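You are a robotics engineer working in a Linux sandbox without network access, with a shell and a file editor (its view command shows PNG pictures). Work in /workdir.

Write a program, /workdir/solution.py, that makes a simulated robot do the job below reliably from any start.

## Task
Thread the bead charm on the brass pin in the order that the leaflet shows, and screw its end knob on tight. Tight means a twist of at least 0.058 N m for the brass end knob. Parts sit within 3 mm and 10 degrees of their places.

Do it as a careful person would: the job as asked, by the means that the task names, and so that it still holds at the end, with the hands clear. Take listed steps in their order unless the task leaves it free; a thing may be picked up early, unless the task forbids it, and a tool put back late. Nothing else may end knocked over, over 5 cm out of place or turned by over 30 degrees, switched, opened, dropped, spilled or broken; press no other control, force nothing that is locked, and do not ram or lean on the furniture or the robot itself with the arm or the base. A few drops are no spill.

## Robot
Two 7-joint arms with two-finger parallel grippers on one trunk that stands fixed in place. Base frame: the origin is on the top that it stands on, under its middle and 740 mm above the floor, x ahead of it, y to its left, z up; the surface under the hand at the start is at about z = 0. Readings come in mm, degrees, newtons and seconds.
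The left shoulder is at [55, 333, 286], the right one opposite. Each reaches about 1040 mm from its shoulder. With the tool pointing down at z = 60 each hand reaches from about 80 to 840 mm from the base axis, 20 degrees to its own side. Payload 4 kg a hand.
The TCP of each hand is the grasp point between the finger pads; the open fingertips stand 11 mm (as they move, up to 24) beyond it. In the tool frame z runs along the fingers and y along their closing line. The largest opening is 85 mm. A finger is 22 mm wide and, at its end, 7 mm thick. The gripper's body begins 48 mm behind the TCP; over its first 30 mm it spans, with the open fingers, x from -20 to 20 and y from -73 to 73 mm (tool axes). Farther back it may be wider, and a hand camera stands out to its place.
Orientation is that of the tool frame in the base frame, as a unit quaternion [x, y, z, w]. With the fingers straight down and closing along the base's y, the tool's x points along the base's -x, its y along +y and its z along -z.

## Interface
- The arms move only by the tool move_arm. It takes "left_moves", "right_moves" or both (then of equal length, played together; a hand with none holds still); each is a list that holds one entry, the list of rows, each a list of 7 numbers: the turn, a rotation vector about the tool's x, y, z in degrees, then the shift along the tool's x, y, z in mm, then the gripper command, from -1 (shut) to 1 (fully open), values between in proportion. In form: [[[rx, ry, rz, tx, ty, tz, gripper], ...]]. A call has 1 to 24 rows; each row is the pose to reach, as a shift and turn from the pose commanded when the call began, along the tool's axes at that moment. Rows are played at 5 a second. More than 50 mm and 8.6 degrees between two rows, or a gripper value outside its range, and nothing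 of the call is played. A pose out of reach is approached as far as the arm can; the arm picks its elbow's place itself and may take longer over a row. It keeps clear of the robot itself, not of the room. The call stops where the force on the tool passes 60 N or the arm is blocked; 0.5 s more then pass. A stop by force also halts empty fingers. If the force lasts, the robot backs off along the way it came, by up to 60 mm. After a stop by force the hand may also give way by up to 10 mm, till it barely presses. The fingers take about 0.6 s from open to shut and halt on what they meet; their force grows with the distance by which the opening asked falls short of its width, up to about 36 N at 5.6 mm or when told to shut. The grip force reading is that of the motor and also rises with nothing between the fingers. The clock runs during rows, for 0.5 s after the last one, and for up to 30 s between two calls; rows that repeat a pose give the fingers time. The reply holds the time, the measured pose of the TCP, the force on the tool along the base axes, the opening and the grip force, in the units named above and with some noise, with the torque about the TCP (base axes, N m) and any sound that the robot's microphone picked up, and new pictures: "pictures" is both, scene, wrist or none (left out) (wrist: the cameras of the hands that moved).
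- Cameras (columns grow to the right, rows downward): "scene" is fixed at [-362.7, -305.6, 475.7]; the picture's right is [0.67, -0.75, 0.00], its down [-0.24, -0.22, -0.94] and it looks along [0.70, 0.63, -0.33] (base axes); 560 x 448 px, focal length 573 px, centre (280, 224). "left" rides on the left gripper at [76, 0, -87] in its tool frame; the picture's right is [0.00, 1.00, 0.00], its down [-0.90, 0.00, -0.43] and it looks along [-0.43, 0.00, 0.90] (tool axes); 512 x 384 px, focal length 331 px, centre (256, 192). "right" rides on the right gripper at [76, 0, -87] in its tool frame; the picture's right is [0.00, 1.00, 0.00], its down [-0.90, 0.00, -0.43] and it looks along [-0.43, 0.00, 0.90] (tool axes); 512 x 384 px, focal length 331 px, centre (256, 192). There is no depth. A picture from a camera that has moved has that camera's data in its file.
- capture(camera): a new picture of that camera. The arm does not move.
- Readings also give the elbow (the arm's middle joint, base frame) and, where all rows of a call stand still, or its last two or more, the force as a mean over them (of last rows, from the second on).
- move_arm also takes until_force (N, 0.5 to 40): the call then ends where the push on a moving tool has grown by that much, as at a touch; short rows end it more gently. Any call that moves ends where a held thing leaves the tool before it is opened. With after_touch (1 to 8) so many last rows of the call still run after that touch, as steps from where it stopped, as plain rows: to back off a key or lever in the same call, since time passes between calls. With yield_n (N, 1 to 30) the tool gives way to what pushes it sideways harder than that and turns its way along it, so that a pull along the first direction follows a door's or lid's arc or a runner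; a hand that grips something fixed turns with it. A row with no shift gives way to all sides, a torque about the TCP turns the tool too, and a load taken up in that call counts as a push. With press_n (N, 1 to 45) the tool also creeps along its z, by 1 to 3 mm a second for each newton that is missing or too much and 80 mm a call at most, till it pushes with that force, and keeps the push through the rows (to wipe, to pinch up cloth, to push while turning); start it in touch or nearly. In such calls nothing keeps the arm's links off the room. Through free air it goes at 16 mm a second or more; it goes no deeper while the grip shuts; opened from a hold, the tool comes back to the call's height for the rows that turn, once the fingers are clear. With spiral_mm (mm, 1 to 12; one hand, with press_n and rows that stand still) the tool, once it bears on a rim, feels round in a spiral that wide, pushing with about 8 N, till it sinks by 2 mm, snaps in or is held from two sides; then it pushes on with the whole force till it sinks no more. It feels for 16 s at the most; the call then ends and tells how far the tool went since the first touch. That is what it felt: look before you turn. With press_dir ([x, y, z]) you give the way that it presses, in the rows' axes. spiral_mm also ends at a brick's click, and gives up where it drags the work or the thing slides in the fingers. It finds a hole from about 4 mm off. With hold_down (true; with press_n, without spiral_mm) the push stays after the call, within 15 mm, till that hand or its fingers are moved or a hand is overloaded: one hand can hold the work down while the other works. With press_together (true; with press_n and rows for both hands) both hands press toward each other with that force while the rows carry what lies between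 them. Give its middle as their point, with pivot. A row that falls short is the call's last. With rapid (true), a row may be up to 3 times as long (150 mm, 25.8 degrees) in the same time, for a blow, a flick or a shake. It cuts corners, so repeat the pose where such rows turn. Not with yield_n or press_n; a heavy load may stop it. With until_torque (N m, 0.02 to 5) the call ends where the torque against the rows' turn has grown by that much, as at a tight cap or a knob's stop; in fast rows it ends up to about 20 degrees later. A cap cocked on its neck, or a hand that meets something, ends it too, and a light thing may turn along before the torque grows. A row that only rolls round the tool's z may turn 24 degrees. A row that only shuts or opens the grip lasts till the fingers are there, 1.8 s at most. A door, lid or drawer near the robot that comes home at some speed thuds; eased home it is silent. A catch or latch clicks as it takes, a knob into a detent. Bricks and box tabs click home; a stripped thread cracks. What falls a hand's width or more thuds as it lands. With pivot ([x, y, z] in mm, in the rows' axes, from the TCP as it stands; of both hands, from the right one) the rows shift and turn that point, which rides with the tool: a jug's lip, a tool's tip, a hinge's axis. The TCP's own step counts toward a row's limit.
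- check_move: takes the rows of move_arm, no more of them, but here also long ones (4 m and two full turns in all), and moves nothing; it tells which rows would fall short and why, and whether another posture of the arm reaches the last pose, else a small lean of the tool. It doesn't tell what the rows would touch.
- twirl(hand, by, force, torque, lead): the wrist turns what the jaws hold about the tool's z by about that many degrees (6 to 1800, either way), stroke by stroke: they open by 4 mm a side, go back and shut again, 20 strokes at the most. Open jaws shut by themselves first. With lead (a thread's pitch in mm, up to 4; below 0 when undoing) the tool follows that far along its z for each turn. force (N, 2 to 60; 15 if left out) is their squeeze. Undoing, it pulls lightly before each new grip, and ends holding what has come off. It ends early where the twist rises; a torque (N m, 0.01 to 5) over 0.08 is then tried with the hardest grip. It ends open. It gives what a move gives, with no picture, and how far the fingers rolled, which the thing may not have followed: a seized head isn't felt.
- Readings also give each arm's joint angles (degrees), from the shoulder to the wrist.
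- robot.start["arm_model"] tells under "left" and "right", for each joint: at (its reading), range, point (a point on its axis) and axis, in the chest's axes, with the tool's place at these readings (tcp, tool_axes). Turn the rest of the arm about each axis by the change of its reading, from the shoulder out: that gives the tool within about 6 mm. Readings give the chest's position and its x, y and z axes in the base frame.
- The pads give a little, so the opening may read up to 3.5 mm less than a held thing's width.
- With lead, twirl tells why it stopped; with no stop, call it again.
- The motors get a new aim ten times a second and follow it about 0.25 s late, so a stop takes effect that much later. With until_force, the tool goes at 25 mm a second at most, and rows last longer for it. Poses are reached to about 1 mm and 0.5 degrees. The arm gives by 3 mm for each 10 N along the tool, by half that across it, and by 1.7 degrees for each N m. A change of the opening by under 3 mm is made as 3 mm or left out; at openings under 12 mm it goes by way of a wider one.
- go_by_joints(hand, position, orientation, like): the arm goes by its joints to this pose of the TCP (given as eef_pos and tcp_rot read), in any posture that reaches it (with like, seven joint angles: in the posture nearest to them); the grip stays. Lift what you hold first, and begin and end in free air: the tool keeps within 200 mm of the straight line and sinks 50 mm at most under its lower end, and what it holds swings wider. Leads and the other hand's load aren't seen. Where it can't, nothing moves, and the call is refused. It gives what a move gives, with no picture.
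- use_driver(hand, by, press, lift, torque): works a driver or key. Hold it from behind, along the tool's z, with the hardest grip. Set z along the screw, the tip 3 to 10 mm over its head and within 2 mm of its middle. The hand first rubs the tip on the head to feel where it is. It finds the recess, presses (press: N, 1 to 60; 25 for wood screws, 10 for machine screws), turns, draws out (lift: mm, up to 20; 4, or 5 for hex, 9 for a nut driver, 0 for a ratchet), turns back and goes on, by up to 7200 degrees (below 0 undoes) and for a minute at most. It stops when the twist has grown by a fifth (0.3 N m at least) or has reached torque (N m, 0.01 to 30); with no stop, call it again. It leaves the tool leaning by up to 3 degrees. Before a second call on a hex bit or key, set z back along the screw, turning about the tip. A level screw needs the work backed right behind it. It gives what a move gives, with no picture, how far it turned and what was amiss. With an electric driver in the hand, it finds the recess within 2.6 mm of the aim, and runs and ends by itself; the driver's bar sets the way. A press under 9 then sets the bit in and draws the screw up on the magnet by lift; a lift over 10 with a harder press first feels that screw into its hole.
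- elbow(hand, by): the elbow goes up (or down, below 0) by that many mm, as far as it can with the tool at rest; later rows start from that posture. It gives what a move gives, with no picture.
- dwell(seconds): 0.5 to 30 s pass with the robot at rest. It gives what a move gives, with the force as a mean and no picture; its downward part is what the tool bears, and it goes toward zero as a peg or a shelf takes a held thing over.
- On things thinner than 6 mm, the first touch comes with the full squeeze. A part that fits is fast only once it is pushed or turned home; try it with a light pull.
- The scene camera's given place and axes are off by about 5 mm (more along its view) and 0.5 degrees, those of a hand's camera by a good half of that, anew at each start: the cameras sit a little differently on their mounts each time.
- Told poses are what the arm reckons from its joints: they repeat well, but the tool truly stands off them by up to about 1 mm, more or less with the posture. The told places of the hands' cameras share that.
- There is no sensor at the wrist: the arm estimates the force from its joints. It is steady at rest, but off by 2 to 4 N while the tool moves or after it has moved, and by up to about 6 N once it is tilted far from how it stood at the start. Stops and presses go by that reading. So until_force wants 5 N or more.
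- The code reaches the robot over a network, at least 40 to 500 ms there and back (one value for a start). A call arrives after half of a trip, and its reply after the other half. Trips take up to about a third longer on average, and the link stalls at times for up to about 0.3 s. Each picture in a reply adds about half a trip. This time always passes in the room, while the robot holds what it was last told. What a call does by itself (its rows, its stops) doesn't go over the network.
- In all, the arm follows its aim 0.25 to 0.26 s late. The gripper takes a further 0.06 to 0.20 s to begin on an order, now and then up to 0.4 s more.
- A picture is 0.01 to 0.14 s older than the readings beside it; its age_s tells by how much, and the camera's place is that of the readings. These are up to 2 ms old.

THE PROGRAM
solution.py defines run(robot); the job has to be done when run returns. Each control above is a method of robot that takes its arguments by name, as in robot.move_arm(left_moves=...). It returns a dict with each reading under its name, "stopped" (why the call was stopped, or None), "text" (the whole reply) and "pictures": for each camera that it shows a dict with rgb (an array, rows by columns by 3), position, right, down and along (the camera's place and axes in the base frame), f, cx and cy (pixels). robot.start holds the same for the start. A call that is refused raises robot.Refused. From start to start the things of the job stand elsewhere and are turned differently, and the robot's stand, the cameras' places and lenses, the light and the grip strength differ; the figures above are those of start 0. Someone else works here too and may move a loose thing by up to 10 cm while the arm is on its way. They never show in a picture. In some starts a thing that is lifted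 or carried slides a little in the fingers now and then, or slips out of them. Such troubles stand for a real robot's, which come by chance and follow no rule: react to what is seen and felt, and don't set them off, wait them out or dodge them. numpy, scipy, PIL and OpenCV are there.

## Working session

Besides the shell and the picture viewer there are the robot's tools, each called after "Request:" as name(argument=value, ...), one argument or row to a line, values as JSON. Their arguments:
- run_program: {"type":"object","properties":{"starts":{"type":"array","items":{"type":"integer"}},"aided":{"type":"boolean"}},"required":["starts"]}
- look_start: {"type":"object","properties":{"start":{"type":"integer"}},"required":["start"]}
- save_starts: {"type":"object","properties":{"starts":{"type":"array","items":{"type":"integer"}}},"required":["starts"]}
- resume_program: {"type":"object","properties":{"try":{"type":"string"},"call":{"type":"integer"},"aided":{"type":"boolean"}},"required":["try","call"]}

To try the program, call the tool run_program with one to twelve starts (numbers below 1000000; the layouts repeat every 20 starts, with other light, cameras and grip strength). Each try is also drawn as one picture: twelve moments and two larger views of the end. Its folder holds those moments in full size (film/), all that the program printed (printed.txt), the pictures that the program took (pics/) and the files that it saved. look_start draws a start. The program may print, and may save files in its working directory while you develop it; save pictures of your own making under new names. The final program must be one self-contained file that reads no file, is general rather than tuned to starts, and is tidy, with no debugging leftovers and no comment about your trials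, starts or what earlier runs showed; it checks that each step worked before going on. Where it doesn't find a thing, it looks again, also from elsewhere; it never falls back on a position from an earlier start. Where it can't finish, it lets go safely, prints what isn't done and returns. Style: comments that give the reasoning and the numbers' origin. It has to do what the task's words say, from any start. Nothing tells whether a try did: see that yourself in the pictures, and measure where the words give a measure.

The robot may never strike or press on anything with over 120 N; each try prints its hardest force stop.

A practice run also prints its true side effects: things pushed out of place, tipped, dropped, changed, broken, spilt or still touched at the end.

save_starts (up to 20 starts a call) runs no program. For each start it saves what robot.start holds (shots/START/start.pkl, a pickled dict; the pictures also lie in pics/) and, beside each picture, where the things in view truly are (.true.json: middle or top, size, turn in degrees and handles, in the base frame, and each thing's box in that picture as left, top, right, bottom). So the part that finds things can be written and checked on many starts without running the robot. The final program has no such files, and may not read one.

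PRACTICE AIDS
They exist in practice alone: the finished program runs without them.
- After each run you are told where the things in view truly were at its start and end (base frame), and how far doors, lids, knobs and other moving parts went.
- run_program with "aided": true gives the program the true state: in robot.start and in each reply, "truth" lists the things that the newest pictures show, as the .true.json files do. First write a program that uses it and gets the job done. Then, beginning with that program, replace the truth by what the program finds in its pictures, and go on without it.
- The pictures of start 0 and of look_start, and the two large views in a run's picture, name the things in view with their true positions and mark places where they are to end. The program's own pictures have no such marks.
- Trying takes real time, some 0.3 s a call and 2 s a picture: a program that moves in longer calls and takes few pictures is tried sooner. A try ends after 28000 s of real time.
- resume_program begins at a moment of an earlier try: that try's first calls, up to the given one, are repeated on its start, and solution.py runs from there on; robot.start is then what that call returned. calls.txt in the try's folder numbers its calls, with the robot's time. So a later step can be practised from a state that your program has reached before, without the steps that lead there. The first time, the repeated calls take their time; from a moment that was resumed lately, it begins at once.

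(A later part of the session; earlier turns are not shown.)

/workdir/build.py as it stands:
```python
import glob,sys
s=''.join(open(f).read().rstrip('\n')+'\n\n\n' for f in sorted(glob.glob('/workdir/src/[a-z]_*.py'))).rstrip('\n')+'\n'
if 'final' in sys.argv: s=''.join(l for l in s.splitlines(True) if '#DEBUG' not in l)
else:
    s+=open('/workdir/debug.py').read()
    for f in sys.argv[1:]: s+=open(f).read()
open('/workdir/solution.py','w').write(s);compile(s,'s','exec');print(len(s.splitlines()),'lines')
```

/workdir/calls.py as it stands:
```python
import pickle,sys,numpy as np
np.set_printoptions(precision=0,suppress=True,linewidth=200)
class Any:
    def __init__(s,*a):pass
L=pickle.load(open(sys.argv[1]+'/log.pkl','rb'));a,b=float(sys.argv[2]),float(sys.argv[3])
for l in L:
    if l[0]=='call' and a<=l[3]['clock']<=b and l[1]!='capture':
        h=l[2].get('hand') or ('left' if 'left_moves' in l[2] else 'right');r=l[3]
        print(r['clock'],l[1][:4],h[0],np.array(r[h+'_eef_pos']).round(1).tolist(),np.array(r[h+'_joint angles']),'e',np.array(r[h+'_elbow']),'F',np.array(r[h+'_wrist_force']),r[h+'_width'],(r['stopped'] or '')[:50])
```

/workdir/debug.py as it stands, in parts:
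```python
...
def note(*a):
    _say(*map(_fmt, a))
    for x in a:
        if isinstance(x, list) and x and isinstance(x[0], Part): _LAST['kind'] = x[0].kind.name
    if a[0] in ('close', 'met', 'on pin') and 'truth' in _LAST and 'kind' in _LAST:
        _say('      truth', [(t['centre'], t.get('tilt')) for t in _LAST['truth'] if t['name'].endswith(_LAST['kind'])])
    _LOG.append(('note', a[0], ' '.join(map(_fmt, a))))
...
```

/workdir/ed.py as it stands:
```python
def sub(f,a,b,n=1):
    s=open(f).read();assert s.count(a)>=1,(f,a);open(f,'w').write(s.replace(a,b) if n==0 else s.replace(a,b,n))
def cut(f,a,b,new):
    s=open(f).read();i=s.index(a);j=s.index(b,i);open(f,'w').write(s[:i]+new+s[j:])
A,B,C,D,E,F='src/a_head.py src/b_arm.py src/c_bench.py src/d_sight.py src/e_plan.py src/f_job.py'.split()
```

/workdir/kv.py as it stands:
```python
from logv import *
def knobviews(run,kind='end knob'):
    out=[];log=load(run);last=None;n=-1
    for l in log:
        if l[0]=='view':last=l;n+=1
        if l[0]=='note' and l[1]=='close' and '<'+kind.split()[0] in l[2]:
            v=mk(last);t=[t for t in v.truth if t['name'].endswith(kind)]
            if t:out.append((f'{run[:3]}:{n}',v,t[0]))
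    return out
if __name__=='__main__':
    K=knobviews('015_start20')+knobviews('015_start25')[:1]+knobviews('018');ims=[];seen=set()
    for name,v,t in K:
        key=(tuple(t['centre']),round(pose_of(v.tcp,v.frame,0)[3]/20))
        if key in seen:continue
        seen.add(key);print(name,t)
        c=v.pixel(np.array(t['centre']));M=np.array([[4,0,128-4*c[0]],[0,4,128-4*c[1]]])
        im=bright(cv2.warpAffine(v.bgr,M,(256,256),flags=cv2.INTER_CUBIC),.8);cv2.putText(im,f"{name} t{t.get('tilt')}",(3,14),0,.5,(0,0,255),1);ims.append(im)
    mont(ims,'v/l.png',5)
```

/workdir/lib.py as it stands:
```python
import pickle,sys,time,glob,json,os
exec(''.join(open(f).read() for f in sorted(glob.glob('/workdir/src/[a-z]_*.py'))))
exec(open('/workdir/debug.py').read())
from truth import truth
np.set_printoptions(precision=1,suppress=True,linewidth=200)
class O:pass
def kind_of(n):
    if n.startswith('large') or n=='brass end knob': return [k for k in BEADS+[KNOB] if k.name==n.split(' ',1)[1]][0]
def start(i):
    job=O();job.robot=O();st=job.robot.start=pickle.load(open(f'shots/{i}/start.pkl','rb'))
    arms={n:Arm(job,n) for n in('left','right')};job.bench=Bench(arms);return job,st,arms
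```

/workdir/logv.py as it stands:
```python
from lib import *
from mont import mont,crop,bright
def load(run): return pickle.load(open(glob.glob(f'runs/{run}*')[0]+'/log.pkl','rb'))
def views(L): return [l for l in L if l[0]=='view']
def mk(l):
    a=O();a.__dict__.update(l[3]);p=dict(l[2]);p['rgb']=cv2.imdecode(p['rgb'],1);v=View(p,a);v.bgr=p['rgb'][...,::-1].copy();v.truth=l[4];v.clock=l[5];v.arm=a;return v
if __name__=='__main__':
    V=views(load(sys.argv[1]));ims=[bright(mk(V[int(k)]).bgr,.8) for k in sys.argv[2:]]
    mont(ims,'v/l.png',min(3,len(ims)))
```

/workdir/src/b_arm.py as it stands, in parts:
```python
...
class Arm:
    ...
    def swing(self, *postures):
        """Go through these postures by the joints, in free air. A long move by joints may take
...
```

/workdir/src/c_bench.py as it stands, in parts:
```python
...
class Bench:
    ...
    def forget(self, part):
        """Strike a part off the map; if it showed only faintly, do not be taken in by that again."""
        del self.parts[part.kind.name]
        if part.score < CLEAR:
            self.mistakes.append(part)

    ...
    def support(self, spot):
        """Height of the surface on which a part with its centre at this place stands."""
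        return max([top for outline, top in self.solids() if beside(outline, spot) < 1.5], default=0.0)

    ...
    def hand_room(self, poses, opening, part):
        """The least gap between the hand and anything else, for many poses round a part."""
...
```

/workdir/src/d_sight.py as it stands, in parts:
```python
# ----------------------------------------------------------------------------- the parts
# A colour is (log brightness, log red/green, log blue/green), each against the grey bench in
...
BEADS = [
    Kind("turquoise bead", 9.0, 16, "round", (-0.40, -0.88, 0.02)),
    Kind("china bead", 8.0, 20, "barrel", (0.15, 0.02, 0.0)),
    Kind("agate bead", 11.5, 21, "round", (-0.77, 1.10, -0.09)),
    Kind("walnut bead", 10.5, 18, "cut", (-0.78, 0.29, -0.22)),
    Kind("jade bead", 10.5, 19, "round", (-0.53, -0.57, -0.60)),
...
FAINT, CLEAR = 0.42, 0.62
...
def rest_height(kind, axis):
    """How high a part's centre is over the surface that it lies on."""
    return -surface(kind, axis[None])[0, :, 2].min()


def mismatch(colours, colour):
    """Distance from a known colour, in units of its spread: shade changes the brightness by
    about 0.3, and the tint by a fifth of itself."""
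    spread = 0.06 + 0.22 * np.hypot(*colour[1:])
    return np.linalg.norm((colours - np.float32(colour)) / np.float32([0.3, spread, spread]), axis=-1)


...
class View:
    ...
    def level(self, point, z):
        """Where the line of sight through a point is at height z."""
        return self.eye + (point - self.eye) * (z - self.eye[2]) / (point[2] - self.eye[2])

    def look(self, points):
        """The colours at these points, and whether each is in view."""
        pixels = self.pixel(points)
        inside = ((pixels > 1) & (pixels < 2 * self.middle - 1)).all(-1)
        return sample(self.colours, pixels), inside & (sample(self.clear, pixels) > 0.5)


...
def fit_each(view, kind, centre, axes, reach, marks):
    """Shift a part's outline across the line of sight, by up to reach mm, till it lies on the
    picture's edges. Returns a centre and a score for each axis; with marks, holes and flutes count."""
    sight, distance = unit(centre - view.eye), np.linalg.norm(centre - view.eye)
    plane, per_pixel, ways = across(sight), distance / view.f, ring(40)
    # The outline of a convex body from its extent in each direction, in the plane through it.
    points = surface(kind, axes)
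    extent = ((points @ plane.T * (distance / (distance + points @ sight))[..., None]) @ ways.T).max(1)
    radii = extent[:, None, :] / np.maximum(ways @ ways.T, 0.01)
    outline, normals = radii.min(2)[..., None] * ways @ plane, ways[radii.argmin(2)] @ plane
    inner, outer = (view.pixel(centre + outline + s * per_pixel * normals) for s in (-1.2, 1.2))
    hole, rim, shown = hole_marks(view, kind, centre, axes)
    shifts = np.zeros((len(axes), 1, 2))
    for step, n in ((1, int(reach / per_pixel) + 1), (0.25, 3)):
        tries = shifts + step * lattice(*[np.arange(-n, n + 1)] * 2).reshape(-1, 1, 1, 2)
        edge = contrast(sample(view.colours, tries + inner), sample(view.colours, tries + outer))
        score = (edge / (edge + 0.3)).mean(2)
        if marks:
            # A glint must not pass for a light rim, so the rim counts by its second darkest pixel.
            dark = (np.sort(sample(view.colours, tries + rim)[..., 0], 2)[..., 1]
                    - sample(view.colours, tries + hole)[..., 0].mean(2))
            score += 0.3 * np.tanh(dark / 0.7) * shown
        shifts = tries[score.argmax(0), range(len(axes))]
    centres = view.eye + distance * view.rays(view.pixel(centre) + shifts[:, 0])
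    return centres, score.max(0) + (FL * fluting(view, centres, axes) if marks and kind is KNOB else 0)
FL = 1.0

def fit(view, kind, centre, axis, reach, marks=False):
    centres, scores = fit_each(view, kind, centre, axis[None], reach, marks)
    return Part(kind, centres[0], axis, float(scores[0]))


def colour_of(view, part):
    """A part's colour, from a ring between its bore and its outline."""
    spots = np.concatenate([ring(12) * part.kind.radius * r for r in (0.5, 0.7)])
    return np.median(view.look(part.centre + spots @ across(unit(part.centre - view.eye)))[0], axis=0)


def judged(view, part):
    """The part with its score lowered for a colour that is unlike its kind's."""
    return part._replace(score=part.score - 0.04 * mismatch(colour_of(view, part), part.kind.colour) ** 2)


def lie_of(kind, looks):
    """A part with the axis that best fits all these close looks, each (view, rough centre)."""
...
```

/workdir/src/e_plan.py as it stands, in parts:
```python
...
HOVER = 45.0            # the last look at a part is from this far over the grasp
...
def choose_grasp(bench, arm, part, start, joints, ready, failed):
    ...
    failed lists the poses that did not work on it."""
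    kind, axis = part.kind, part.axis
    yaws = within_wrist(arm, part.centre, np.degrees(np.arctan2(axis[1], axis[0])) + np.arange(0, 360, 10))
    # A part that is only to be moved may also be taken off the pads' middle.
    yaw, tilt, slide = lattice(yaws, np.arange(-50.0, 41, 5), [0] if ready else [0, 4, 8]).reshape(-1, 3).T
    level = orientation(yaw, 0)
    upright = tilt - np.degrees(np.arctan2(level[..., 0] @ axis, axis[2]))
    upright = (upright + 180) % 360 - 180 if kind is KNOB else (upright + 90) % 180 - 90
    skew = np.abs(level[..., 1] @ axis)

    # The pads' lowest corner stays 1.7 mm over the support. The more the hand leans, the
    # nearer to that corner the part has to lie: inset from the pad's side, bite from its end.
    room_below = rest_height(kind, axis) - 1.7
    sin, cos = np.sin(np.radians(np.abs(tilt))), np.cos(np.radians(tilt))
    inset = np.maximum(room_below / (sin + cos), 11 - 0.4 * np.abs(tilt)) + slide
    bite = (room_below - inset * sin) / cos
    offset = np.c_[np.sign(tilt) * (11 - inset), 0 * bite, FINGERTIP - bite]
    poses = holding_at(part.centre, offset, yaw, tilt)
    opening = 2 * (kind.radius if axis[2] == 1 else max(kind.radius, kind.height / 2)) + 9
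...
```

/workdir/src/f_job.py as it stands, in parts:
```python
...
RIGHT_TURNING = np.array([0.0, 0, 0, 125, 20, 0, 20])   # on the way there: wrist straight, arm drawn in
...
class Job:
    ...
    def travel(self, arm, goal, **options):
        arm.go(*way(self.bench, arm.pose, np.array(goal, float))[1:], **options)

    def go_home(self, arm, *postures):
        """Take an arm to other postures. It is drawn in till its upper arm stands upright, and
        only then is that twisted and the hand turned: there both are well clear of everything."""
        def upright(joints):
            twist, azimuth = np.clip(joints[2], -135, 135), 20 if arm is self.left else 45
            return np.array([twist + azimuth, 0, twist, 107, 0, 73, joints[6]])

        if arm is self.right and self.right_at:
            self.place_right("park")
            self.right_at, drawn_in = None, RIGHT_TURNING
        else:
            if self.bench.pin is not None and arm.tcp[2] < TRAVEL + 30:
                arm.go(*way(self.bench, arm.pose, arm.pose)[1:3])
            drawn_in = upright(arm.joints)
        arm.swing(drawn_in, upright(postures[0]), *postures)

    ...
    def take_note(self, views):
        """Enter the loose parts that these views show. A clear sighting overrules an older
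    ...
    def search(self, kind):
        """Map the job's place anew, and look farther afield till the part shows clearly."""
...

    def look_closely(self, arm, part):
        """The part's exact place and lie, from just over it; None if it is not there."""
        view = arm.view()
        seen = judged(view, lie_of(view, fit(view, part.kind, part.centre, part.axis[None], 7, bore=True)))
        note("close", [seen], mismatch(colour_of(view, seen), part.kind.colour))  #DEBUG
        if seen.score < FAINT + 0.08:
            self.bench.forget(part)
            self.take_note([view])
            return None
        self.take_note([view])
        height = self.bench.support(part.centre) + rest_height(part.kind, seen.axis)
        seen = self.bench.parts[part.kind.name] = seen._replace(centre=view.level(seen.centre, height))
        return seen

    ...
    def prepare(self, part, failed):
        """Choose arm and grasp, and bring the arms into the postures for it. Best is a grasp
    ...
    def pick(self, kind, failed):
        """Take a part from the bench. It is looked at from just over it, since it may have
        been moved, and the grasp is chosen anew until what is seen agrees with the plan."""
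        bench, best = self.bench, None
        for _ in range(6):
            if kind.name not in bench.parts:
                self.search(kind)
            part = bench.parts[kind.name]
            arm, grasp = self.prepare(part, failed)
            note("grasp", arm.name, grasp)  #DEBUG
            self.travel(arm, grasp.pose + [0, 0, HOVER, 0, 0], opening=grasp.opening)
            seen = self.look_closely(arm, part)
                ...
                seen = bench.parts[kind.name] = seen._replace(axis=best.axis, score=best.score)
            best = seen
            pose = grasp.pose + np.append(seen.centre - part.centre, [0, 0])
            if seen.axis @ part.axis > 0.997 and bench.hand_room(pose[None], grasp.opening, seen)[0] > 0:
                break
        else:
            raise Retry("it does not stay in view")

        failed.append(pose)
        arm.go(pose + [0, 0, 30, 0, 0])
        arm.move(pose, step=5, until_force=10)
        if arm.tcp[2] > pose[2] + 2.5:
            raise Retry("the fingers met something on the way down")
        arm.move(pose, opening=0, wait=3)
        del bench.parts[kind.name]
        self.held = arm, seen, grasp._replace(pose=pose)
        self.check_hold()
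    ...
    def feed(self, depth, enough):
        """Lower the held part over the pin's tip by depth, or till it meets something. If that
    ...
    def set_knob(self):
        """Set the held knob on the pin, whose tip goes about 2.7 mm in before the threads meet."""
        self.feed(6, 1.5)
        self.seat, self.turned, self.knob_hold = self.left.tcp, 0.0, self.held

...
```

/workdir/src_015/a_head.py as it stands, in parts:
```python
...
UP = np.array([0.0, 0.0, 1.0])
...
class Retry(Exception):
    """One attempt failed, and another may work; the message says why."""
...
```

```bash
cd /workdir && python3 - <<'E'
from ed import *
sub(D,"FL * fluting","fluting");sub(D,"\nFL = 1.0\n","\n\n")
cut(F,"    def look_closely(","    # ---------",'''    def look_closely(self, arm, part, looks):
        """The part's exact place and lie, from just over it; None if it is not there.
        looks gathers the views of it for as long as it stays where it is."""
        view, bench = arm.view(), self.bench
        looks[:] = [look for look in looks if np.linalg.norm(look[1] - part.centre) < 8]
        looks.append((view, fit(view, part.kind, part.centre, part.axis, 7).centre))
        seen = judged(view, lie_of(part.kind, looks))
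        note("close", [seen], mismatch(colour_of(view, seen), part.kind.colour), len(looks))  #DEBUG
        if seen.score < FAINT + 0.08:
            looks.clear()
            bench.forget(part)
            self.take_note([view])
            return None
        self.take_note([view])
        height = bench.support(part.centre) + rest_height(part.kind, seen.axis)
        seen = bench.parts[part.kind.name] = seen._replace(centre=view.level(seen.centre, height))
        return seen

''')
cut(F,"        bench, best = self.bench, None","        failed.append(pose)",'''        bench, looks = self.bench, []
        for _ in range(6):
            if kind.name not in bench.parts:
                self.search(kind)
            part = bench.parts[kind.name]
            arm, grasp = self.prepare(part, failed)
            note("grasp", arm.name, grasp)  #DEBUG
            self.travel(arm, grasp.pose + [0, 0, HOVER, 0, 0], opening=grasp.opening)
            seen = self.look_closely(arm, part, looks)
            if seen is None:
                continue
            pose = grasp.pose + np.append(seen.centre - part.centre, [0, 0])
            # For the pin the bore has to be known to 5 degrees; for moving the part, 15 will do.
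            agrees = seen.axis @ part.axis > np.cos(np.radians(5 if grasp.ready else 15))
            if agrees and bench.hand_room(pose[None], grasp.opening, seen)[0] > 0:
                break
        else:
            raise Retry("no grasp agrees with how it is seen to lie")

''')
cut(F,"        def upright(joints):","        if arm is self.right and self.right_at:",'''        azimuth = 20 if arm is self.left else 45

        def drawn_in(twist, roll):
            lean = -10 if arm is self.left and arm.joints[2] < -azimuth else 10
            return np.array([twist + azimuth, lean, twist, 107 - lean * np.cos(np.radians(twist)), 0, 73, roll])

''')
sub(F,"self.right_at, drawn_in = None, RIGHT_TURNING","self.right_at, first = None, RIGHT_TURNING")
sub(F,"            drawn_in = upright(arm.joints)\n        arm.swing(drawn_in, upright(postures[0]), *postures)","            first = drawn_in(np.clip(arm.joints[2], -135, 135), arm.joints[6])\n        arm.swing(first, drawn_in(-10, postures[0][6]), *postures)")
sub(F,'''It is drawn in till its upper arm stands upright, and
        only then is that twisted and the hand turned: there both are well clear of everything."""''','''First it is drawn in, the upper arm nearly upright and
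        leaning away from the wall; only then are its twist (the third joint) and the hand turned."""''')
sub(E,"    skew = np.abs(level[..., 1] @ axis)\n","    skew = np.abs(level[..., 1] @ axis)\n    upright = np.where(skew < 0.7, upright, tilt)       # held by its ends, it cannot be righted\n")
E
cat > bt.py <<'E'
from kv import *
for run in sys.argv[1:]:
  for kind in BEADS[:7]:
    for name,v,t in knobviews(run,kind.name):
        c=np.array(t['centre']);p=fit(v,kind,c+[2,-2,0],UP,7);b=lie_of(kind,[(v,p.centre)]);s=fit(v,kind,b.centre,UP,1.5,True).score
        print(name,kind.name[:4],t['tilt'],'->',round(np.degrees(np.arccos(b.axis[2]))),round(np.degrees(np.arctan2(b.axis[1],b.axis[0]))),f'{b.score:.2f} {judged(v,b).score:.2f} up {s:.2f}',v.level(b.centre,c[2])-c)
E
python3 bt.py 015_start20 015_start24 015_start25;(python3 ptest.py 0 1 2 3 4 5 6 7 8 9 > v/p0.txt 2>&1 &  python3 ptest.py 10 11 12 13 14 15 16 17 18 19 > v/p1.txt 2>&1; wait); cat v/p0.txt v/p1.txt | grep -v release | sed 's/ s[lr]/./g'; python3 stest.py 3 5 8 12 19
```

```text
015:4 turq 0 -> 0 0 0.98 0.96 up 0.98 [0.4 0.8 0. ]
015:8 chin 0 -> 0 0 0.75 0.75 up 0.75 [0.5 2.4 0. ]
015:12 agat 0 -> 0 0 0.99 0.95 up 0.98 [-0.4 -1.9  0. ]
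015:16 waln 0 -> 0 0 0.85 0.85 up 0.85 [ 1.2 -0.2  0. ]
015:17 waln 0 -> 0 0 0.77 0.75 up 0.77 [2.3 0.8 0. ]
015:18 waln 0 -> 0 0 0.87 0.87 up 0.87 [1.1 0.3 0. ]
015:22 jade 0 -> 0 0 0.95 0.95 up 0.95 [1.  0.6 0. ]
015:26 ambe 0 -> 0 0 0.98 0.91 up 0.98 [-1.  -0.1  0. ]
015:30 obsi 0 -> 0 0 0.84 0.84 up 0.84 [-0.9  1.4  0. ]
015:4 turq 0 -> 0 0 0.96 0.93 up 0.96 [-0.1 -0.5  0. ]
015:8 chin 0 -> 0 0 0.69 0.66 up 0.69 [ 1.4 -0.6  0. ]
015:12 agat 0 -> 0 0 0.92 0.91 up 0.92 [ 0.1 -1.7  0. ]
015:13 agat 0 -> 0 0 0.99 0.98 up 0.99 [-0.2 -0.6  0. ]
015:17 waln 0 -> 0 0 0.81 0.78 up 0.81 [ 1.5 -1.4  0. ]
015:23 jade 142 -> 33 90 0.92 0.90 up 0.65 [ 1.2 -2.   0. ]
015:24 jade 142 -> 35 89 0.83 0.79 up 0.66 [ 1.2 -1.5  0. ]
015:25 jade 180 -> 0 0 0.97 0.94 up 0.97 [ 2.5 -0.6  0. ]
015:29 ambe 0 -> 0 0 1.02 1.01 up 1.02 [ 0.7 -1.5  0. ]
015:30 ambe 0 -> 0 0 1.01 1.00 up 1.01 [ 0.  -0.9  0. ]
015:34 obsi 0 -> 0 0 0.86 0.84 up 0.86 [0.9 0.9 0. ]
015:4 turq 0 -> 0 0 0.99 0.97 up 0.99 [ 0.8 -0.7  0. ]
015:8 chin 0 -> 0 0 0.77 0.77 up 0.77 [ 0.4 -0.4  0. ]
015:12 agat 0 -> 0 0 0.97 0.92 up 0.97 [0.4 0.2 0. ]
015:16 waln 0 -> 0 0 0.81 0.79 up 0.81 [0.4 0.7 0. ]
015:20 jade 0 -> 0 0 0.93 0.92 up 0.93 [ 1.1 -0.7  0. ]
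015:24 ambe 0 -> 0 0 0.99 0.93 up 0.99 [ 1.2 -0.2  0. ]
015:28 obsi 0 -> 0 0 0.96 0.95 up 0.96 [0.5 0.2 0. ]
0 111 | tur l5/r9 | chi..... l20/r9 | aga l0/r9 | wal l40/r1* l0/r9 | jad l10/r6 | amb l20/r9 | obs l20/r9 | end l0/r9.....   11111111 8s
1 111 | tur l0/r7 | chi l20/r9 | aga l0/r9 | wal l0/r8 | jad l0/r9 | amb l25/r9 | obs.... l25/r2 | end l0/r9.....   11111111 5s
2 111 | tur........... r20/r7*............ l0/r9 | chi l0/r9 | aga l0/r9 | wal l0/r9 | jad l0/r9 | amb l0/r9 | obs l10/r5 | end l0/r9   11111111 10s
3 111 | tur l0/r9 | chi l0/r9 | aga l0/r9 | wal l20/r9 | jad l0/r9 | amb l25/r4 | obs l0/r9 | end l15/r9* l0/r9...   11111111 6s
4 111 | tur l0/r9 | chi l0/r9 | aga l30/r7* l0/r9 | wal l0/r9 | jad l15/r1* l0/r9 | amb..... l20/r1 | obs l0/r8 | end l0/r9.....   11111111 8s
5 111 | tur l5/r9 | chi l15/r8 | aga l5/r1 | wal l15/r9 | jad l25/r1 | amb l25/r9 | obs l0/r9 | end l20/r2* l0/r9   11111111 6s
6 111 | tur l35/r1 | chi l25/r3 !handwall5 | aga l20/r9 | wal l15/r9 | jad l0/r8 | amb l0/r9 | obs l10/r3* l0/r9 | end l0/r9...   11111111 6s
7 111 | tur l0/r9 | chi l0/r9 | aga l20/r7 | wal l15/r9 | jad l0/r9 | amb l0/r7 | obs l20/r6 | end l0/r9.....   11111111 6s
8 !handwall15 111 | tur l0/r9 | chi l10/r6 | aga l0/r9 | wal l0/r9 | jad l0/r9 | amb l0/r9 | obs l25/r9 | end..... l0/r9...   11111111 6s
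9 111 | tur l10/r5 | chi l0/r9 | aga l15/r7 | wal l0/r7 | jad l0/r9 | amb l0/r9 | obs l0/r8 | end l0/r9.....   11111111 5s
10 !handwall11 111 | tur l0/r9 | chi..... l5/r4 | aga l0/r9 | wal l0/r9 | jad l25/r9 | amb l0/r9 | obs l0/r9 | end l25/r1* l0/r9.....   11111111 6s
11 111 | tur l0/r9 | chi l30/r2 | aga l0/r7 | wal l0/r9 | jad l25/r9 | amb l0/r9 | obs l0/r9 | end l0/r9.....   11111111 3s
12 111 | tur l0/r8 | chi l0/r9 | aga l0/r9 | wal l0/r9 | jad l0/r9 | amb l0/r9 | obs l0/r9 | end l-10/r7* l0/r9.....   11111111 7s
13 111 | tur l10/r9 | chi l0/r9 | aga l0/r9 | wal l35/r9 | jad l0/r8 | amb l0/r9 | obs l0/r7 | end l0/r9   11111111 6s
14 111 | tur l0/r9 | chi..... l35/r5 | aga l0/r9 | wal l0/r8 | jad l30/r6* l0/r9 | amb l0/r9 | obs l25/r1 | end l0/r8.....   11111111 5s
15 !handwall1 111 | tur l0/r7 | chi l25/r9 | aga l15/r9 | wal l0/r9 | jad l0/r9 | amb l0/r9 | obs l5/r2 | end..... l0/r9...   11111111 5s
16 111 | tur l0/r9 | chi l0/r9 | aga l0/r9 | wal l20/r7* l0/r9 | jad l10/r9 | amb l0/r9 | obs..... l0/r9 | end l0/r7......   11111111 8s
17 111 | tur l15/r9 | chi l0/r9 | aga l0/r9 | wal l0/r8 | jad l30/r9 | amb l0/r9 | obs l5/r9 | end l5/r9* l0/r9...   11111111 8s
18 !handwall7 111 | tur l20/r9 | chi.... l20/r8 | aga l0/r7 | wal l0/r9 | jad l0/r8 | amb l0/r9 | obs..... l20/r8 | end l5/r9* l0/r9...   11111111 8s
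19 111 | tur l0/r9 | chi l0/r9 | aga l0/r9 | wal l20/r9 | jad l0/r9 | amb l10/r7 | obs l25/r9 | end l10/r6* l0/r9.....   11111111 7s
3 [320. 233.] [  56.   38.  116.   96.  -34.  101. -121.] hw0 30 elb161 hw30 z252 mast287 | elb159 hw78 z303 mast206 lim29 j424 sing99 [ -8.   3.  -1. 105. -26.  77. 103.]
5 [320. 383.] [  13.   12.   42.   89.   -8.   82. -151.] hw0 103 elb311 hw103 z268 mast290 | elb285 hw78 z303 mast254 lim30 j423 sing99 [-23.   9.   8.  98. -22.  87. 125.]
8 [320. 283.] [  23.   14.   54.   91.  -11.   82. -148.] hw0 4 elb212 hw4 z264 mast290 | elb206 hw78 z303 mast221 lim34 j424 sing100 [-10.   4.   5. 103. -25.  80. 111.]
12 [320. 183.] [-108.  -35.  -52.   99.  -28.  103. -125.] hw0 21 elb99 hw21 z272 mast254 | elb108 hw78 z303 mast192 lim23 j424 sing94 [ -9.   3. -12. 105. -26.  73.  95.]
19 [320. 183.] [-111.  -40.  -55.  111.  -32.   94. -119.] hw0 21 elb99 hw21 z272 mast243 | elb108 hw78 z303 mast192 lim23 j424 sing94 [ -9.   3. -12. 105. -26.  73.  95.]
```

```bash
cd /workdir && python3 - <<'E'
from ed import *
sub(F,"self.feed(6, 1.5)","self.feed(6, 1.9)")
E
python3 build.py
```

```text
1438 lines
```

Request:
run_program(
  starts=[22,25,24,26],
  aided=true,
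)

```text
start 22: the program ran to its end; ended at 826 s after 324 calls; force stops 0; side effects: none; picture: runs/019_start22/film.png
truly, at the start (base frame, mm): large turquoise bead middle [276.0, 244.0, 8.0], turned -21.0 degrees; large china bead middle [450.0, 200.0, 10.0], turned -78.0 degrees; large agate bead middle [194.0, 55.0, 11.0], turned 86.0 degrees; large walnut bead middle [404.0, 212.0, 9.0], turned 120.0 degrees; large jade bead middle [314.0, 371.0, 21.0], turned 88.0 degrees; large amber bead middle [345.0, 346.0, 9.0], turned -30.0 degrees; large obsidian bead middle [287.0, 169.0, 7.0], turned -31.0 degrees; brass end knob middle [434.0, 376.0, 8.0], turned 155.0 degrees; leaflet middle [602.0, 215.0, 133.0], turned -95.0 degrees; brass bead pin middle [320.0, 233.0, 86.0], turned -90.0 degrees; bead board middle [330.0, 98.0, 8.0], turned -90.0 degrees; large quartz bead middle [278.0, 124.0, 21.0], turned -90.0 degrees; large amethyst bead middle [319.0, 409.0, 19.0], turned -106.0 degrees; bead board middle [262.0, 399.0, 8.0], turned -106.0 degrees; large glass bead middle [204.0, 388.0, 21.0], turned -106.0 degrees; drive wheel middle [421.0, -182.0, 26.0], turned -90.0 degrees
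truly, at the end (base frame, mm): large turquoise bead middle [320.0, 232.0, 37.0], turned -96.0 degrees; large china bead middle [321.0, 233.0, 55.0], turned -85.0 degrees; large agate bead middle [320.0, 233.0, 76.0], turned 103.0 degrees; large walnut bead middle [321.0, 233.0, 95.0], turned 100.0 degrees; large jade bead middle [321.0, 233.0, 114.0], turned 99.0 degrees; large amber bead middle [321.0, 233.0, 132.0], turned -97.0 degrees; large obsidian bead middle [321.0, 233.0, 149.0], turned 172.0 degrees; brass end knob middle [320.0, 233.0, 165.0], turned 123.0 degrees; leaflet middle [602.0, 215.0, 133.0], turned -95.0 degrees; brass bead pin middle [320.0, 233.0, 86.0], turned -89.0 degrees; drive wheel middle [421.0, -182.0, 26.0], turned -90.0 degrees; bead board middle [330.0, 98.0, 8.0], turned -90.0 degrees; large quartz bead middle [278.0, 124.0, 21.0], turned -90.0 degrees; bobbin spindle middle [315.0, -136.0, 47.0], turned -90.0 degrees; spooler parts board middle [355.0, -182.0, 12.0], turned -90.0 degrees; large amethyst bead middle [319.0, 409.0, 19.0], turned -106.0 degrees
The leaflet shows: turquoise bead, china bead, agate bead, walnut bead, jade bead, amber bead, obsidian bead, end knob
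#42 [129.6] move_arm ['heard: thud', 'stopped in row 8 (right hand): the held thing left the tool; the commanded pose is now the measured one']
turquoise bead: the right arm did not get through: stopped in row 8 (right hand): the held thing left the tool; the commanded pose is now the measured one
The charm is threaded and its knob is tight.

start 25: the program ran to its end; ended at 613 s after 255 calls; force stops 0; side effects: none; picture: runs/019_start25/film.png
truly, at the start (base frame, mm): large turquoise bead middle [212.0, 161.0, 8.0], turned 125.0 degrees; large china bead middle [395.0, 599.0, 10.0], turned 152.0 degrees; large agate bead middle [272.0, 437.0, 11.0], turned 133.0 degrees; large walnut bead middle [206.0, 256.0, 9.0], turned 150.0 degrees; large jade bead middle [229.0, 622.0, 10.0], turned 122.0 degrees; large amber bead middle [194.0, 336.0, 9.0], turned -141.0 degrees; large obsidian bead middle [436.0, 253.0, 18.0], turned 60.0 degrees; brass end knob middle [324.0, 427.0, 16.0], turned 4.0 degrees; crank handle middle [315.0, -32.0, 40.0], turned -90.0 degrees; bobbin spindle middle [315.0, 14.0, 47.0], turned -90.0 degrees; bare white bobbin middle [315.0, -78.0, 33.0], turned -90.0 degrees; drive wheel middle [421.0, -32.0, 26.0], turned -90.0 degrees; spooler parts board middle [355.0, -32.0, 12.0], turned -90.0 degrees; axle thumb nut middle [258.0, 16.0, 19.0], turned -90.0 degrees; post cap middle [258.0, -32.0, 19.0], turned -90.0 degrees; brass bead pin middle [320.0, 383.0, 86.0], turned -90.0 degrees
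truly, at the end (base frame, mm): large turquoise bead middle [320.0, 383.0, 37.0], turned -57.0 degrees; large china bead middle [320.0, 383.0, 55.0], turned -44.0 degrees; large agate bead middle [320.0, 383.0, 76.0], turned 138.0 degrees; large walnut bead middle [320.0, 384.0, 95.0], turned -108.0 degrees; large jade bead middle [319.0, 383.0, 114.0], turned -64.0 degrees; large amber bead middle [320.0, 384.0, 132.0], turned -30.0 degrees; large obsidian bead middle [320.0, 383.0, 149.0], turned 111.0 degrees; brass end knob middle [320.0, 383.0, 165.0], turned -31.0 degrees; bead board middle [362.0, 244.0, 8.0], turned -63.0 degrees; large quartz bead middle [304.0, 244.0, 21.0], turned -63.0 degrees; leaflet middle [590.0, 395.0, 133.0], turned -91.0 degrees; leaflet middle [619.0, -287.0, 133.0], turned -90.0 degrees; brass bead pin middle [320.0, 383.0, 86.0], turned -89.0 degrees; bobbin spindle middle [315.0, 14.0, 47.0], turned -90.0 degrees; bare white bobbin middle [315.0, -78.0, 33.0], turned -90.0 degrees; drive wheel middle [421.0, -32.0, 26.0], turned -90.0 degrees
The leaflet shows: turquoise bead, china bead, agate bead, walnut bead, jade bead, amber bead, obsidian bead, end knob
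The charm is threaded and its knob is tight.

start 24: the program ran to its end; ended at 646 s after 257 calls; force stops 0; side effects: none; picture: runs/019_start24/film.png
truly, at the start (base frame, mm): large turquoise bead middle [222.0, -30.0, 8.0], turned 31.0 degrees; large china bead middle [397.0, 195.0, 10.0], turned 41.0 degrees; large agate bead middle [266.0, 414.0, 11.0], turned -52.0 degrees; large walnut bead middle [335.0, 205.0, 9.0], turned -54.0 degrees; large jade bead middle [295.0, 243.0, 10.0], turned -125.0 degrees; large amber bead middle [292.0, 123.0, 9.0], turned 31.0 degrees; large obsidian bead middle [407.0, 349.0, 7.0], turned 28.0 degrees; brass end knob middle [237.0, -71.0, 8.0], turned -167.0 degrees; leaflet middle [535.0, 174.0, 133.0], turned -90.0 degrees; brass bead pin middle [270.0, 183.0, 86.0], turned -90.0 degrees; bead board middle [252.0, 60.0, 8.0], turned -92.0 degrees; large quartz bead middle [201.0, 87.0, 21.0], turned -92.0 degrees; bobbin spindle middle [265.0, -186.0, 47.0], turned -90.0 degrees; large amethyst bead middle [291.0, 347.0, 19.0], turned -74.0 degrees; large glass bead middle [205.0, 269.0, 21.0], turned -74.0 degrees; bead board middle [248.0, 308.0, 8.0], turned -74.0 degrees
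truly, at the end (base frame, mm): large turquoise bead middle [270.0, 183.0, 37.0], turned -150.0 degrees; large china bead middle [270.0, 183.0, 55.0], turned 51.0 degrees; large agate bead middle [270.0, 183.0, 76.0], turned 118.0 degrees; large walnut bead middle [270.0, 183.0, 95.0], turned -10.0 degrees; large jade bead middle [270.0, 183.0, 114.0], turned -98.0 degrees; large amber bead middle [270.0, 183.0, 132.0], turned -152.0 degrees; large obsidian bead middle [270.0, 183.0, 149.0], turned 151.0 degrees; brass end knob middle [270.0, 183.0, 165.0], turned 180.0 degrees; leaflet middle [535.0, 174.0, 133.0], turned -90.0 degrees; brass bead pin middle [270.0, 183.0, 86.0], turned -89.0 degrees; drive wheel middle [371.0, -232.0, 26.0], turned -90.0 degrees; crank handle middle [265.0, -232.0, 40.0], turned -90.0 degrees; bobbin spindle middle [265.0, -186.0, 47.0], turned -90.0 degrees; large amethyst bead middle [291.0, 347.0, 19.0], turned -74.0 degrees; spooler parts board middle [305.0, -232.0, 12.0], turned -90.0 degrees; bead board middle [248.0, 308.0, 8.0], turned -74.0 degrees
The leaflet shows: turquoise bead, china bead, agate bead, walnut bead, jade bead, amber bead, obsidian bead, end knob
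The charm is threaded and its knob is tight.

start 26: the program ran to its end; ended at 1166 s after 380 calls; force stops 0; side effects: none; picture: runs/019_start26/film.png
truly, at the start (base frame, mm): large turquoise bead middle [186.0, 305.0, 8.0], turned -14.0 degrees; large china bead middle [242.0, 354.0, 10.0], turned -146.0 degrees; large agate bead middle [175.0, 431.0, 11.0], turned -81.0 degrees; large walnut bead middle [323.0, 497.0, 9.0], turned 135.0 degrees; large jade bead middle [342.0, 233.0, 10.0], turned 82.0 degrees; large amber bead middle [401.0, 113.0, 9.0], turned 146.0 degrees; large obsidian bead middle [305.0, 244.0, 7.0], turned -177.0 degrees; brass end knob middle [429.0, 292.0, 8.0], turned 99.0 degrees; bobbin spindle middle [265.0, -86.0, 47.0], turned -90.0 degrees; crank handle middle [265.0, -132.0, 40.0], turned -90.0 degrees; drive wheel middle [371.0, -132.0, 26.0], turned -90.0 degrees; bead board middle [280.0, 148.0, 8.0], turned -90.0 degrees; spooler parts board middle [305.0, -132.0, 12.0], turned -90.0 degrees; large quartz bead middle [228.0, 174.0, 21.0], turned -90.0 degrees; bare white bobbin middle [265.0, -178.0, 33.0], turned -90.0 degrees; large amethyst bead middle [332.0, 444.0, 19.0], turned -90.0 degrees
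truly, at the end (base frame, mm): large turquoise bead middle [270.0, 283.0, 37.0], turned 148.0 degrees; large china bead middle [270.0, 283.0, 55.0], turned -62.0 degrees; large agate bead middle [269.0, 283.0, 75.0], turned -10.0 degrees; large walnut bead middle [270.0, 284.0, 95.0], turned -61.0 degrees; large jade bead middle [270.0, 283.0, 113.0], turned -134.0 degrees; large amber bead middle [270.0, 283.0, 132.0], turned -34.0 degrees; large obsidian bead middle [305.0, 244.0, 7.0], turned -177.0 degrees; brass end knob middle [429.0, 292.0, 8.0], turned 99.0 degrees; leaflet middle [565.0, 270.0, 133.0], turned -93.0 degrees; brass bead pin middle [270.0, 283.0, 86.0], turned -90.0 degrees; bead board middle [280.0, 148.0, 8.0], turned -90.0 degrees; drive wheel middle [371.0, -132.0, 26.0], turned -90.0 degrees; leaflet middle [569.0, -387.0, 133.0], turned -90.0 degrees; large quartz bead middle [228.0, 174.0, 21.0], turned -90.0 degrees; spooler parts board middle [305.0, -132.0, 12.0], turned -90.0 degrees; large amethyst bead middle [332.0, 444.0, 19.0], turned -90.0 degrees
The leaflet shows: turquoise bead, china bead, agate bead, walnut bead, jade bead, amber bead, obsidian bead, end knob
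obsidian bead: neither hand can get at it
obsidian bead: neither hand can get at it
obsidian bead: go_by_joints was refused: it found no way there; nothing moved
obsidian bead: neither hand can get at it
obsidian bead: neither hand can get at it
obsidian bead: neither hand can get at it
obsidian bead: neither hand can get at it
obsidian bead: neither hand can get at it
obsidian bead: neither hand can get at it
obsidian bead: neither hand can get at it
obsidian bead: neither hand can get at it
obsidian bead: neither hand can get at it
Stopped: the obsidian bead could not be put on. Not done: obsidian bead, end knob.
```

```bash
cd /workdir; grep -n -E "survey|search|grasp|RETRY|SWING|ELBOW|obsidian" runs/019_start26/notes.txt | cut -c1-330 | head -50; for s in 22 24 25; do grep -E "SWING|ELBOW|fed.* [0-9]\.[0-9]*$|stopped|cpu" runs/019_start$s/notes.txt | cut -c1-170; done
```

```text
1:[17] SWING off [  0.   0.   0. 125.  20.   0.  20.] [10.5, -0.4, 10.4, 125.3, 18.3, 0.1, 21.7]
6:[59] survey [271. 281.] 541.00 [470.00 0.06] [0.08 0.21 0.04] 2 0 [<obsidian [304.8 243.6   7.5]  s=0.76> <walnut [323.1 496.4   9. ]  s=0.89> <quartz [227.7 173.3  21. ]  s=0.77> <china [242.  353.7  10. ]  s=0.71> <end [429.  291.2   8.5]  s=0.71> <glass [227.4 391.2  20.5]  s=0.97> <jade [341.7 232.2   9.5]  s=0.96> <turquo
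9:[59] grasp left <[186.6 298.5  27.9 100.   35. ] off [ 6.5  0.  19.8] up 35 True>
23:[158] SWING off [  0.   0.   0. 125.  20.   0.  20.] [4.4, -0.2, 4.4, 125.1, 27.7, 0.1, 12.2]
24:[166] grasp right <[242.  346.2  26.9 -90.   -5. ] off [ 6.   0.  17.5] up -5 False>
29:[201] SWING off [ 18.   5.  -5. 111.  10.  36.  20.] [22.2, 4.9, 0.2, 111.0, 8.5, 36.7, 21.5]
30:[204] SWING off [  0.   0.   0. 125.  20.   0.  20.] [10.4, -0.4, 10.4, 125.3, 16.6, 0.1, 23.4]
31:[220] grasp left <[220.8  11.2  26.  180.    0. ] off [ 0.  0. 16.] up 0 True>
45:[259] grasp left <[177.3 431.2  28.3 190.   20. ] off [ 4.1  0.  17.4] up 20 True>
59:[299] grasp left <[323.5 495.1  28.3 110.   20. ] off [ 5.3  0.  18.6] up 20 True>
73:[347] grasp left <[341.7 232.2  26.  130.    0. ] off [ 0.   0.  16.5] up 0 True>
87:[391] grasp left <[400.5 113.   26.  270.    0. ] off [ 0.  0. 17.] up 0 True>
94:[417] search [<amber [354.4  29.9   9. ]  s=1.00>] 2 0
95:[417] grasp left <[354.4  29.9  26.   90.    0. ] off [ 0.  0. 17.] up 0 True>
109:[473] grasp left <[312.4 243.6  27.5 180.   10. ] off [-4.   0.  21.1] up 10 False>
111:[480] close [<obsidian [303.6 243.    8.4]  s=0.85>] 0.27 1
113:[496] RETRY obsidian bead neither hand can get at it
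117:[525] search [<obsidian [304.8 243.4   7.5]  s=0.69>] 2 0
118:[525] grasp left <[312.4 243.4  27.5 180.   10. ] off [-4.   0.  21.1] up 10 False>
120:[544] close [<obsidian [303.7 243.5   8.3]  s=0.87>] 0.21 1
122:[558] RETRY obsidian bead neither hand can get at it
123:[558] RETRY obsidian bead go_by_joints was refused: it found no way there; nothing moved
127:[588] search [<obsidian [305.  243.8   7.5]  s=0.68>] 2 0
128:[588] grasp left <[312.6 243.8  27.5 180.   10. ] off [-4.   0.  21.1] up 10 False>
130:[608] close [<obsidian [303.6 243.1   8.4]  s=0.85>] 0.37 1
132:[623] RETRY obsidian bead neither hand can get at it
136:[653] search [<obsidian [304.6 243.2   7.5]  s=0.69>] 2 0
137:[653] grasp left <[312.2 243.2  27.5 180.   10. ] off [-4.   0.  21.1] up 10 False>
139:[676] close [<obsidian [303.6 243.1   8.2]  s=0.81>] 0.23 1
141:[692] RETRY obsidian bead neither hand can get at it
145:[724] search [<obsidian [304.1 243.    7.5]  s=0.72>] 2 0
146:[724] grasp left <[311.7 243.   27.5 180.   10. ] off [-4.   0.  21.1] up 10 False>
148:[746] close [<obsidian [303.4 243.    8. ]  s=0.85>] 0.11 1
150:[760] RETRY obsidian bead neither hand can get at it
154:[790] search [<obsidian [305.3 243.5   7.5]  s=0.72>] 2 0
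155:[790] grasp left <[312.9 243.5  27.5 180.   10. ] off [-4.   0.  21.1] up 10 False>
157:[812] close [<obsidian [303.9 243.    8.5]  s=0.83>] 0.27 1
159:[827] RETRY obsidian bead neither hand can get at it
163:[857] search [<obsidian [303.6 243.8   7.5]  s=0.75>] 2 0
164:[890] RETRY obsidian bead neither hand can get at it
168:[919] search [<obsidian [304.5 243.3   7.5]  s=0.79>] 2 0
169:[919] grasp left <[312.1 243.3  27.5 180.   10. ] off [-4.   0.  21.1] up 10 False>
171:[936] close [<obsidian [303.4 243.    8.2]  s=0.84>] 0.26 1
173:[950] RETRY obsidian bead neither hand can get at it
177:[980] search [<obsidian [305.3 244.2   7.5]  s=0.71>] 2 0
178:[980] grasp left <[312.9 244.2  27.5 180.   10. ] off [-4.   0.  21.1] up 10 False>
180:[1004] close [<obsidian [303.8 243.3   8.5]  s=0.86>] 0.38 1
182:[1019] RETRY obsidian bead neither hand can get at it
186:[1050] search [<obsidian [305.3 243.3   7.5]  s=0.76>] 2 0
187:[1050] grasp left <[312.9 243.3  27.5 180.   10. ] off [-4.   0.  21.1] up 10 False>
[14] SWING off [ 18.   5.  -4. 111.  10.  36.  20.] [23.6, 4.7, 1.7, 111.3, 8.4, 36.3, 21.5]
[16] SWING off [  0.   0.   0. 125.  20.   0.  20.] [12.0, -0.4, 11.9, 125.3, 22.0, 0.3, 18.0]
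[130] #42 move_arm: heard: thud | stopped in row 8 (right hand): the held thing left the tool; the commanded pose is now the measured one [316.4, 329.0, 922.0] 85.2
[130] RETRY turquoise bead the right arm did not get through: stopped in row 8 (right hand): the held thing left the tool; the commanded pose is now the measured one
[140] SWING off [ 18.   5.  -4. 111.  10.  36.  20.] [24.5, 4.6, 2.6, 111.5, 8.9, 36.1, 20.8]
[143] SWING off [  0.   0.   0. 125.  20.   0.  20.] [13.0, -0.5, 12.9, 125.3, 17.7, 0.2, 22.3]
[255] SWING off [  0.   0.   0. 125.  20.   0.  20.] [3.3, -0.2, 3.5, 125.3, 27.1, -0.3, 12.9]
[312] SWING off [  0.   0.   0. 125.  20.   0.  20.] [8.1, -0.2, 8.1, 125.2, 16.5, 0.2, 23.4]
[601] #276 move_arm: stopped in row 5 (left hand): the force on the tool changed by as much as was asked; the commanded pose now li [321.5, 232.4, 187.1] 16.0
[601] fed [320.14 231.82 190.17 270.     0.  ] [321.5  232.4  187.1  270.08   0.16] 3.07
[796] #313 twirl: fingers rolled: 71.0 | stopped: the twist at the wrist rose to the torque asked for [321.4, 232.6, 182.7] 25.2
[811] #315 twirl: fingers rolled: 3.0 | stopped: the twist at the wrist rose to the torque asked for [321.0, 233.3, 182.6] 25.2
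[826] cpu 116.31103267
[13] SWING off [ 18.   5.  -4. 111.  10.  37.  20.] [23.2, 4.7, 1.2, 111.4, 9.1, 36.4, 20.8]
[15] SWING off [  0.   0.   0. 125.  20.   0.  20.] [11.9, -0.4, 12.0, 125.5, 18.3, -0.2, 21.8]
[420] #209 move_arm: stopped in row 6 (left hand): the force on the tool changed by as much as was asked; the commanded pose now li [270.1, 182.9, 186.1] 16.0
[420] fed [269.81 182.48 188.96 270.     0.  ] [270.1  182.9  186.1  270.16   0.  ] 2.86
[616] #246 twirl: fingers rolled: 94.0 | stopped: the twist at the wrist rose to the torque asked for [270.5, 183.1, 181.7] 25.2
[630] #248 twirl: fingers rolled: 12.0 | stopped: the twist at the wrist rose to the torque asked for [270.3, 183.4, 181.5] 24.8
[646] cpu 67.075438377
[12] SWING off [ 18.   5.  -5. 111.  10.  37.  20.] [22.3, 4.9, 0.3, 111.1, 8.8, 36.7, 21.1]
[15] SWING off [  0.   0.   0. 125.  20.   0.  20.] [11.2, -0.4, 11.2, 125.4, 16.9, -0.1, 23.0]
[393] #208 move_arm: stopped in row 6 (left hand): the force on the tool changed by as much as was asked; the commanded pose now li [320.0, 383.5, 187.2] 16.0
[393] fed [320.12 382.97 189.62 270.     0.  ] [320.   383.5  187.2  270.16   0.  ] 2.42
[586] #245 twirl: fingers rolled: 71.0 | stopped: the twist at the wrist rose to the torque asked for [319.8, 383.4, 183.1] 24.8
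[600] #247 twirl: fingers rolled: 2.0 | stopped: the twist at the wrist rose to the torque asked for [320.0, 383.9, 182.7] 24.8
[613] cpu 65.831665202
```

```bash
cd /workdir && sed -n 1,40p runs/019_start22/notes.txt | cut -c1-260; python3 calls.py runs/019_start22 95 135
```

```text
[14] SWING off [ 18.   5.  -4. 111.  10.  36.  20.] [23.6, 4.7, 1.7, 111.3, 8.4, 36.3, 21.5]
[16] SWING off [  0.   0.   0. 125.  20.   0.  20.] [12.0, -0.4, 11.9, 125.3, 22.0, 0.3, 18.0]
[40] #17 view 0 left
[44] #19 view 1 left
[48] #21 view 2 left
[52] #23 view 3 left
[52] survey [321. 230.] 489.00 [507.00 0.09] [0.09 0.26 0.13] 2 0 [<end [433.4 374.5   8.5]  s=0.74> <quartz [277.  122.8  21. ]  s=0.78> <china [449.7 199.   10. ]  s=0.79> <obsidian [286.8 167.5   7.5]  s=0.91> <walnut [403.4 210.6   9. ]  s=0.87> <turquoise
[52] cost 0.87 1.10 139 19
[52] cost 0.94 1.18 138 19
[110] grasp right <[270.  242.9  28.3   0.   20. ] off [ 2.1  0.  20.8] up 20 False>
[119] #37 view 4 right
[119] close [<turquoise [275.  243.1   7.8]  s=0.95>] 0.67 1
[119]       truth [([276.0, 244.0, 8.0], 0)]
[127] release [217.68 -36.04  29.3  -50.    20.  ]
[130] #42 move_arm: heard: thud | stopped in row 8 (right hand): the held thing left the tool; the commanded pose is now the measured one [316.4, 329.0, 922.0] 85.2
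[130] RETRY turquoise bead the right arm did not get through: stopped in row 8 (right hand): the held thing left the tool; the commanded pose is now the measured one
[140] SWING off [ 18.   5.  -4. 111.  10.  36.  20.] [24.5, 4.6, 2.6, 111.5, 8.9, 36.1, 20.8]
[143] SWING off [  0.   0.   0. 125.  20.   0.  20.] [13.0, -0.5, 12.9, 125.3, 17.7, 0.2, 22.3]
[160] #56 view 5 left
[164] #58 view 6 left
[175] #63 view 7 left
[192] #65 view 8 left
[200] #67 view 9 left
[207] #69 view 10 left
[214] #71 view 11 left
[221] #73 view 12 left
[221] search [<turquoise [276.9 205.2   8. ]  s=0.56>] 2 0
[255] SWING off [  0.   0.   0. 125.  20.   0.  20.] [3.3, -0.2, 3.5, 125.3, 27.1, -0.3, 12.9]
[263] grasp right <[269.3 206.5  26.9 -10.    5. ] off [-6.   0.  19.5] up 5 False>
[270] #88 view 13 right
[270] close [<turquoise [277.6 209.4   8. ] [-0.05 -0.67  0.74] s=0.94>] 0.73 1
[270]       truth [([278.0, 210.0, 9.0], 41)]
[270] grasp right <[271.  205.2  27.5  35.7  10. ] off [-4.   0.  19.5] up -20 False>
[277] #90 view 14 right
[277] close [<turquoise [276.7 209.9   9. ] [-0.05 -0.67  0.74] s=0.92>] 0.71 2
[277]       truth [([278.0, 210.0, 9.0], 41)]
[284] release [223.27 -38.09  28.72  40.   -20.13]
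[312] SWING off [  0.   0.   0. 125.  20.   0.  20.] [8.1, -0.2, 8.1, 125.2, 16.5, 0.2, 23.4]
[325] grasp left <[221.7 -40.4  26.  180.    0. ] off [ 0.  0. 18.] up 0 True>
[329] #113 view 15 left
95.5 go_b l [316.2, 329.1, 922.1] [  0. -30.  -0.  60.   1.  60.  -1.] e [-152.  337.  650.] F [-0.  0. -4.] 85.2 
98.6 go_b r [585.0, -242.1, 353.5] [-16.  19.   7. 122.  82. -65. -12.] e [ 192. -373.  683.] F [ 3. -1.  1.] 85.2 
101.0 go_b r [638.1, -312.8, 384.6] [ -8.  10.   4. 124.  51. -33.   4.] e [ 130. -345.  701.] F [ 3. -0.  1.] 85.2 
103.5 go_b r [570.1, -328.3, 348.8] [  4.  -0.   4. 125.  24.  -0.  16.] e [  59. -335.  707.] F [ 4. -1. -0.] 85.2 
106.1 go_b r [500.4, -187.1, 295.5] [ 16.   5.  -7. 112.  13.  36.   9.] e [  95. -326.  705.] F [ 2. -1.  2.] 85.2 
108.7 go_b r [321.2, -67.4, 298.9] [ 33.  10. -13.  97.   0.  73.   4.] e [ 125. -295.  700.] F [ 2. -0.  2.] 85.2 
110.5 go_b r [344.3, -37.8, 292.7] [55. 15. 13. 92. -3. 74.  3.] e [ 127. -243.  692.] F [ 0. -2.  1.] 85.2 
116.6 move r [280.4, 219.2, 237.2] [ 72.  44. -10.  57.  23.  84.  75.] e [155. -53. 589.] F [ 0. -2. -1.] 27.2 
118.8 move r [270.2, 244.0, 72.7] [ 75.  52. -10.  74.  34.  56.  79.] e [153. -11. 545.] F [1. 0. 1.] 27.2 
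122.5 move r [270.2, 242.9, 58.2] [ 74.  53. -10.  75.  34.  54.  79.] e [156.  -8. 540.] F [ 2. -0.  2.] 27.2 
124.3 move r [269.9, 242.6, 28.1] [75. 56. -9. 76. 36. 51. 77.] e [157.   3. 524.] F [ 3. -0.  2.] 27.2 
125.7 move r [268.9, 243.1, 29.2] [75. 56. -9. 76. 36. 51. 77.] e [155.   4. 523.] F [ 2. -0.  1.] 17.6 
126.9 move r [270.7, 242.7, 72.7] [75. 52. -9. 74. 33. 55. 80.] e [151. -12. 546.] F [ 2. -1.  0.] 17.6 
129.6 move r [271.4, 190.6, 225.1] [74. 40. -9. 68. 26. 77. 72.] e [140. -74. 610.] F [ 2. -1.  2.] 0.0 stopped in row 8 (right hand): the held thing left
130.6 move r [271.4, 190.5, 224.9] [74. 40. -9. 68. 26. 78. 73.] e [141. -72. 609.] F [ 2. -1.  3.] 0.0 
133.1 go_b r [322.0, -67.3, 299.5] [36. 10. -9. 97. -0. 73. 73.] e [ 122. -292.  700.] F [ 3. -0.  0.] 0.0 
```

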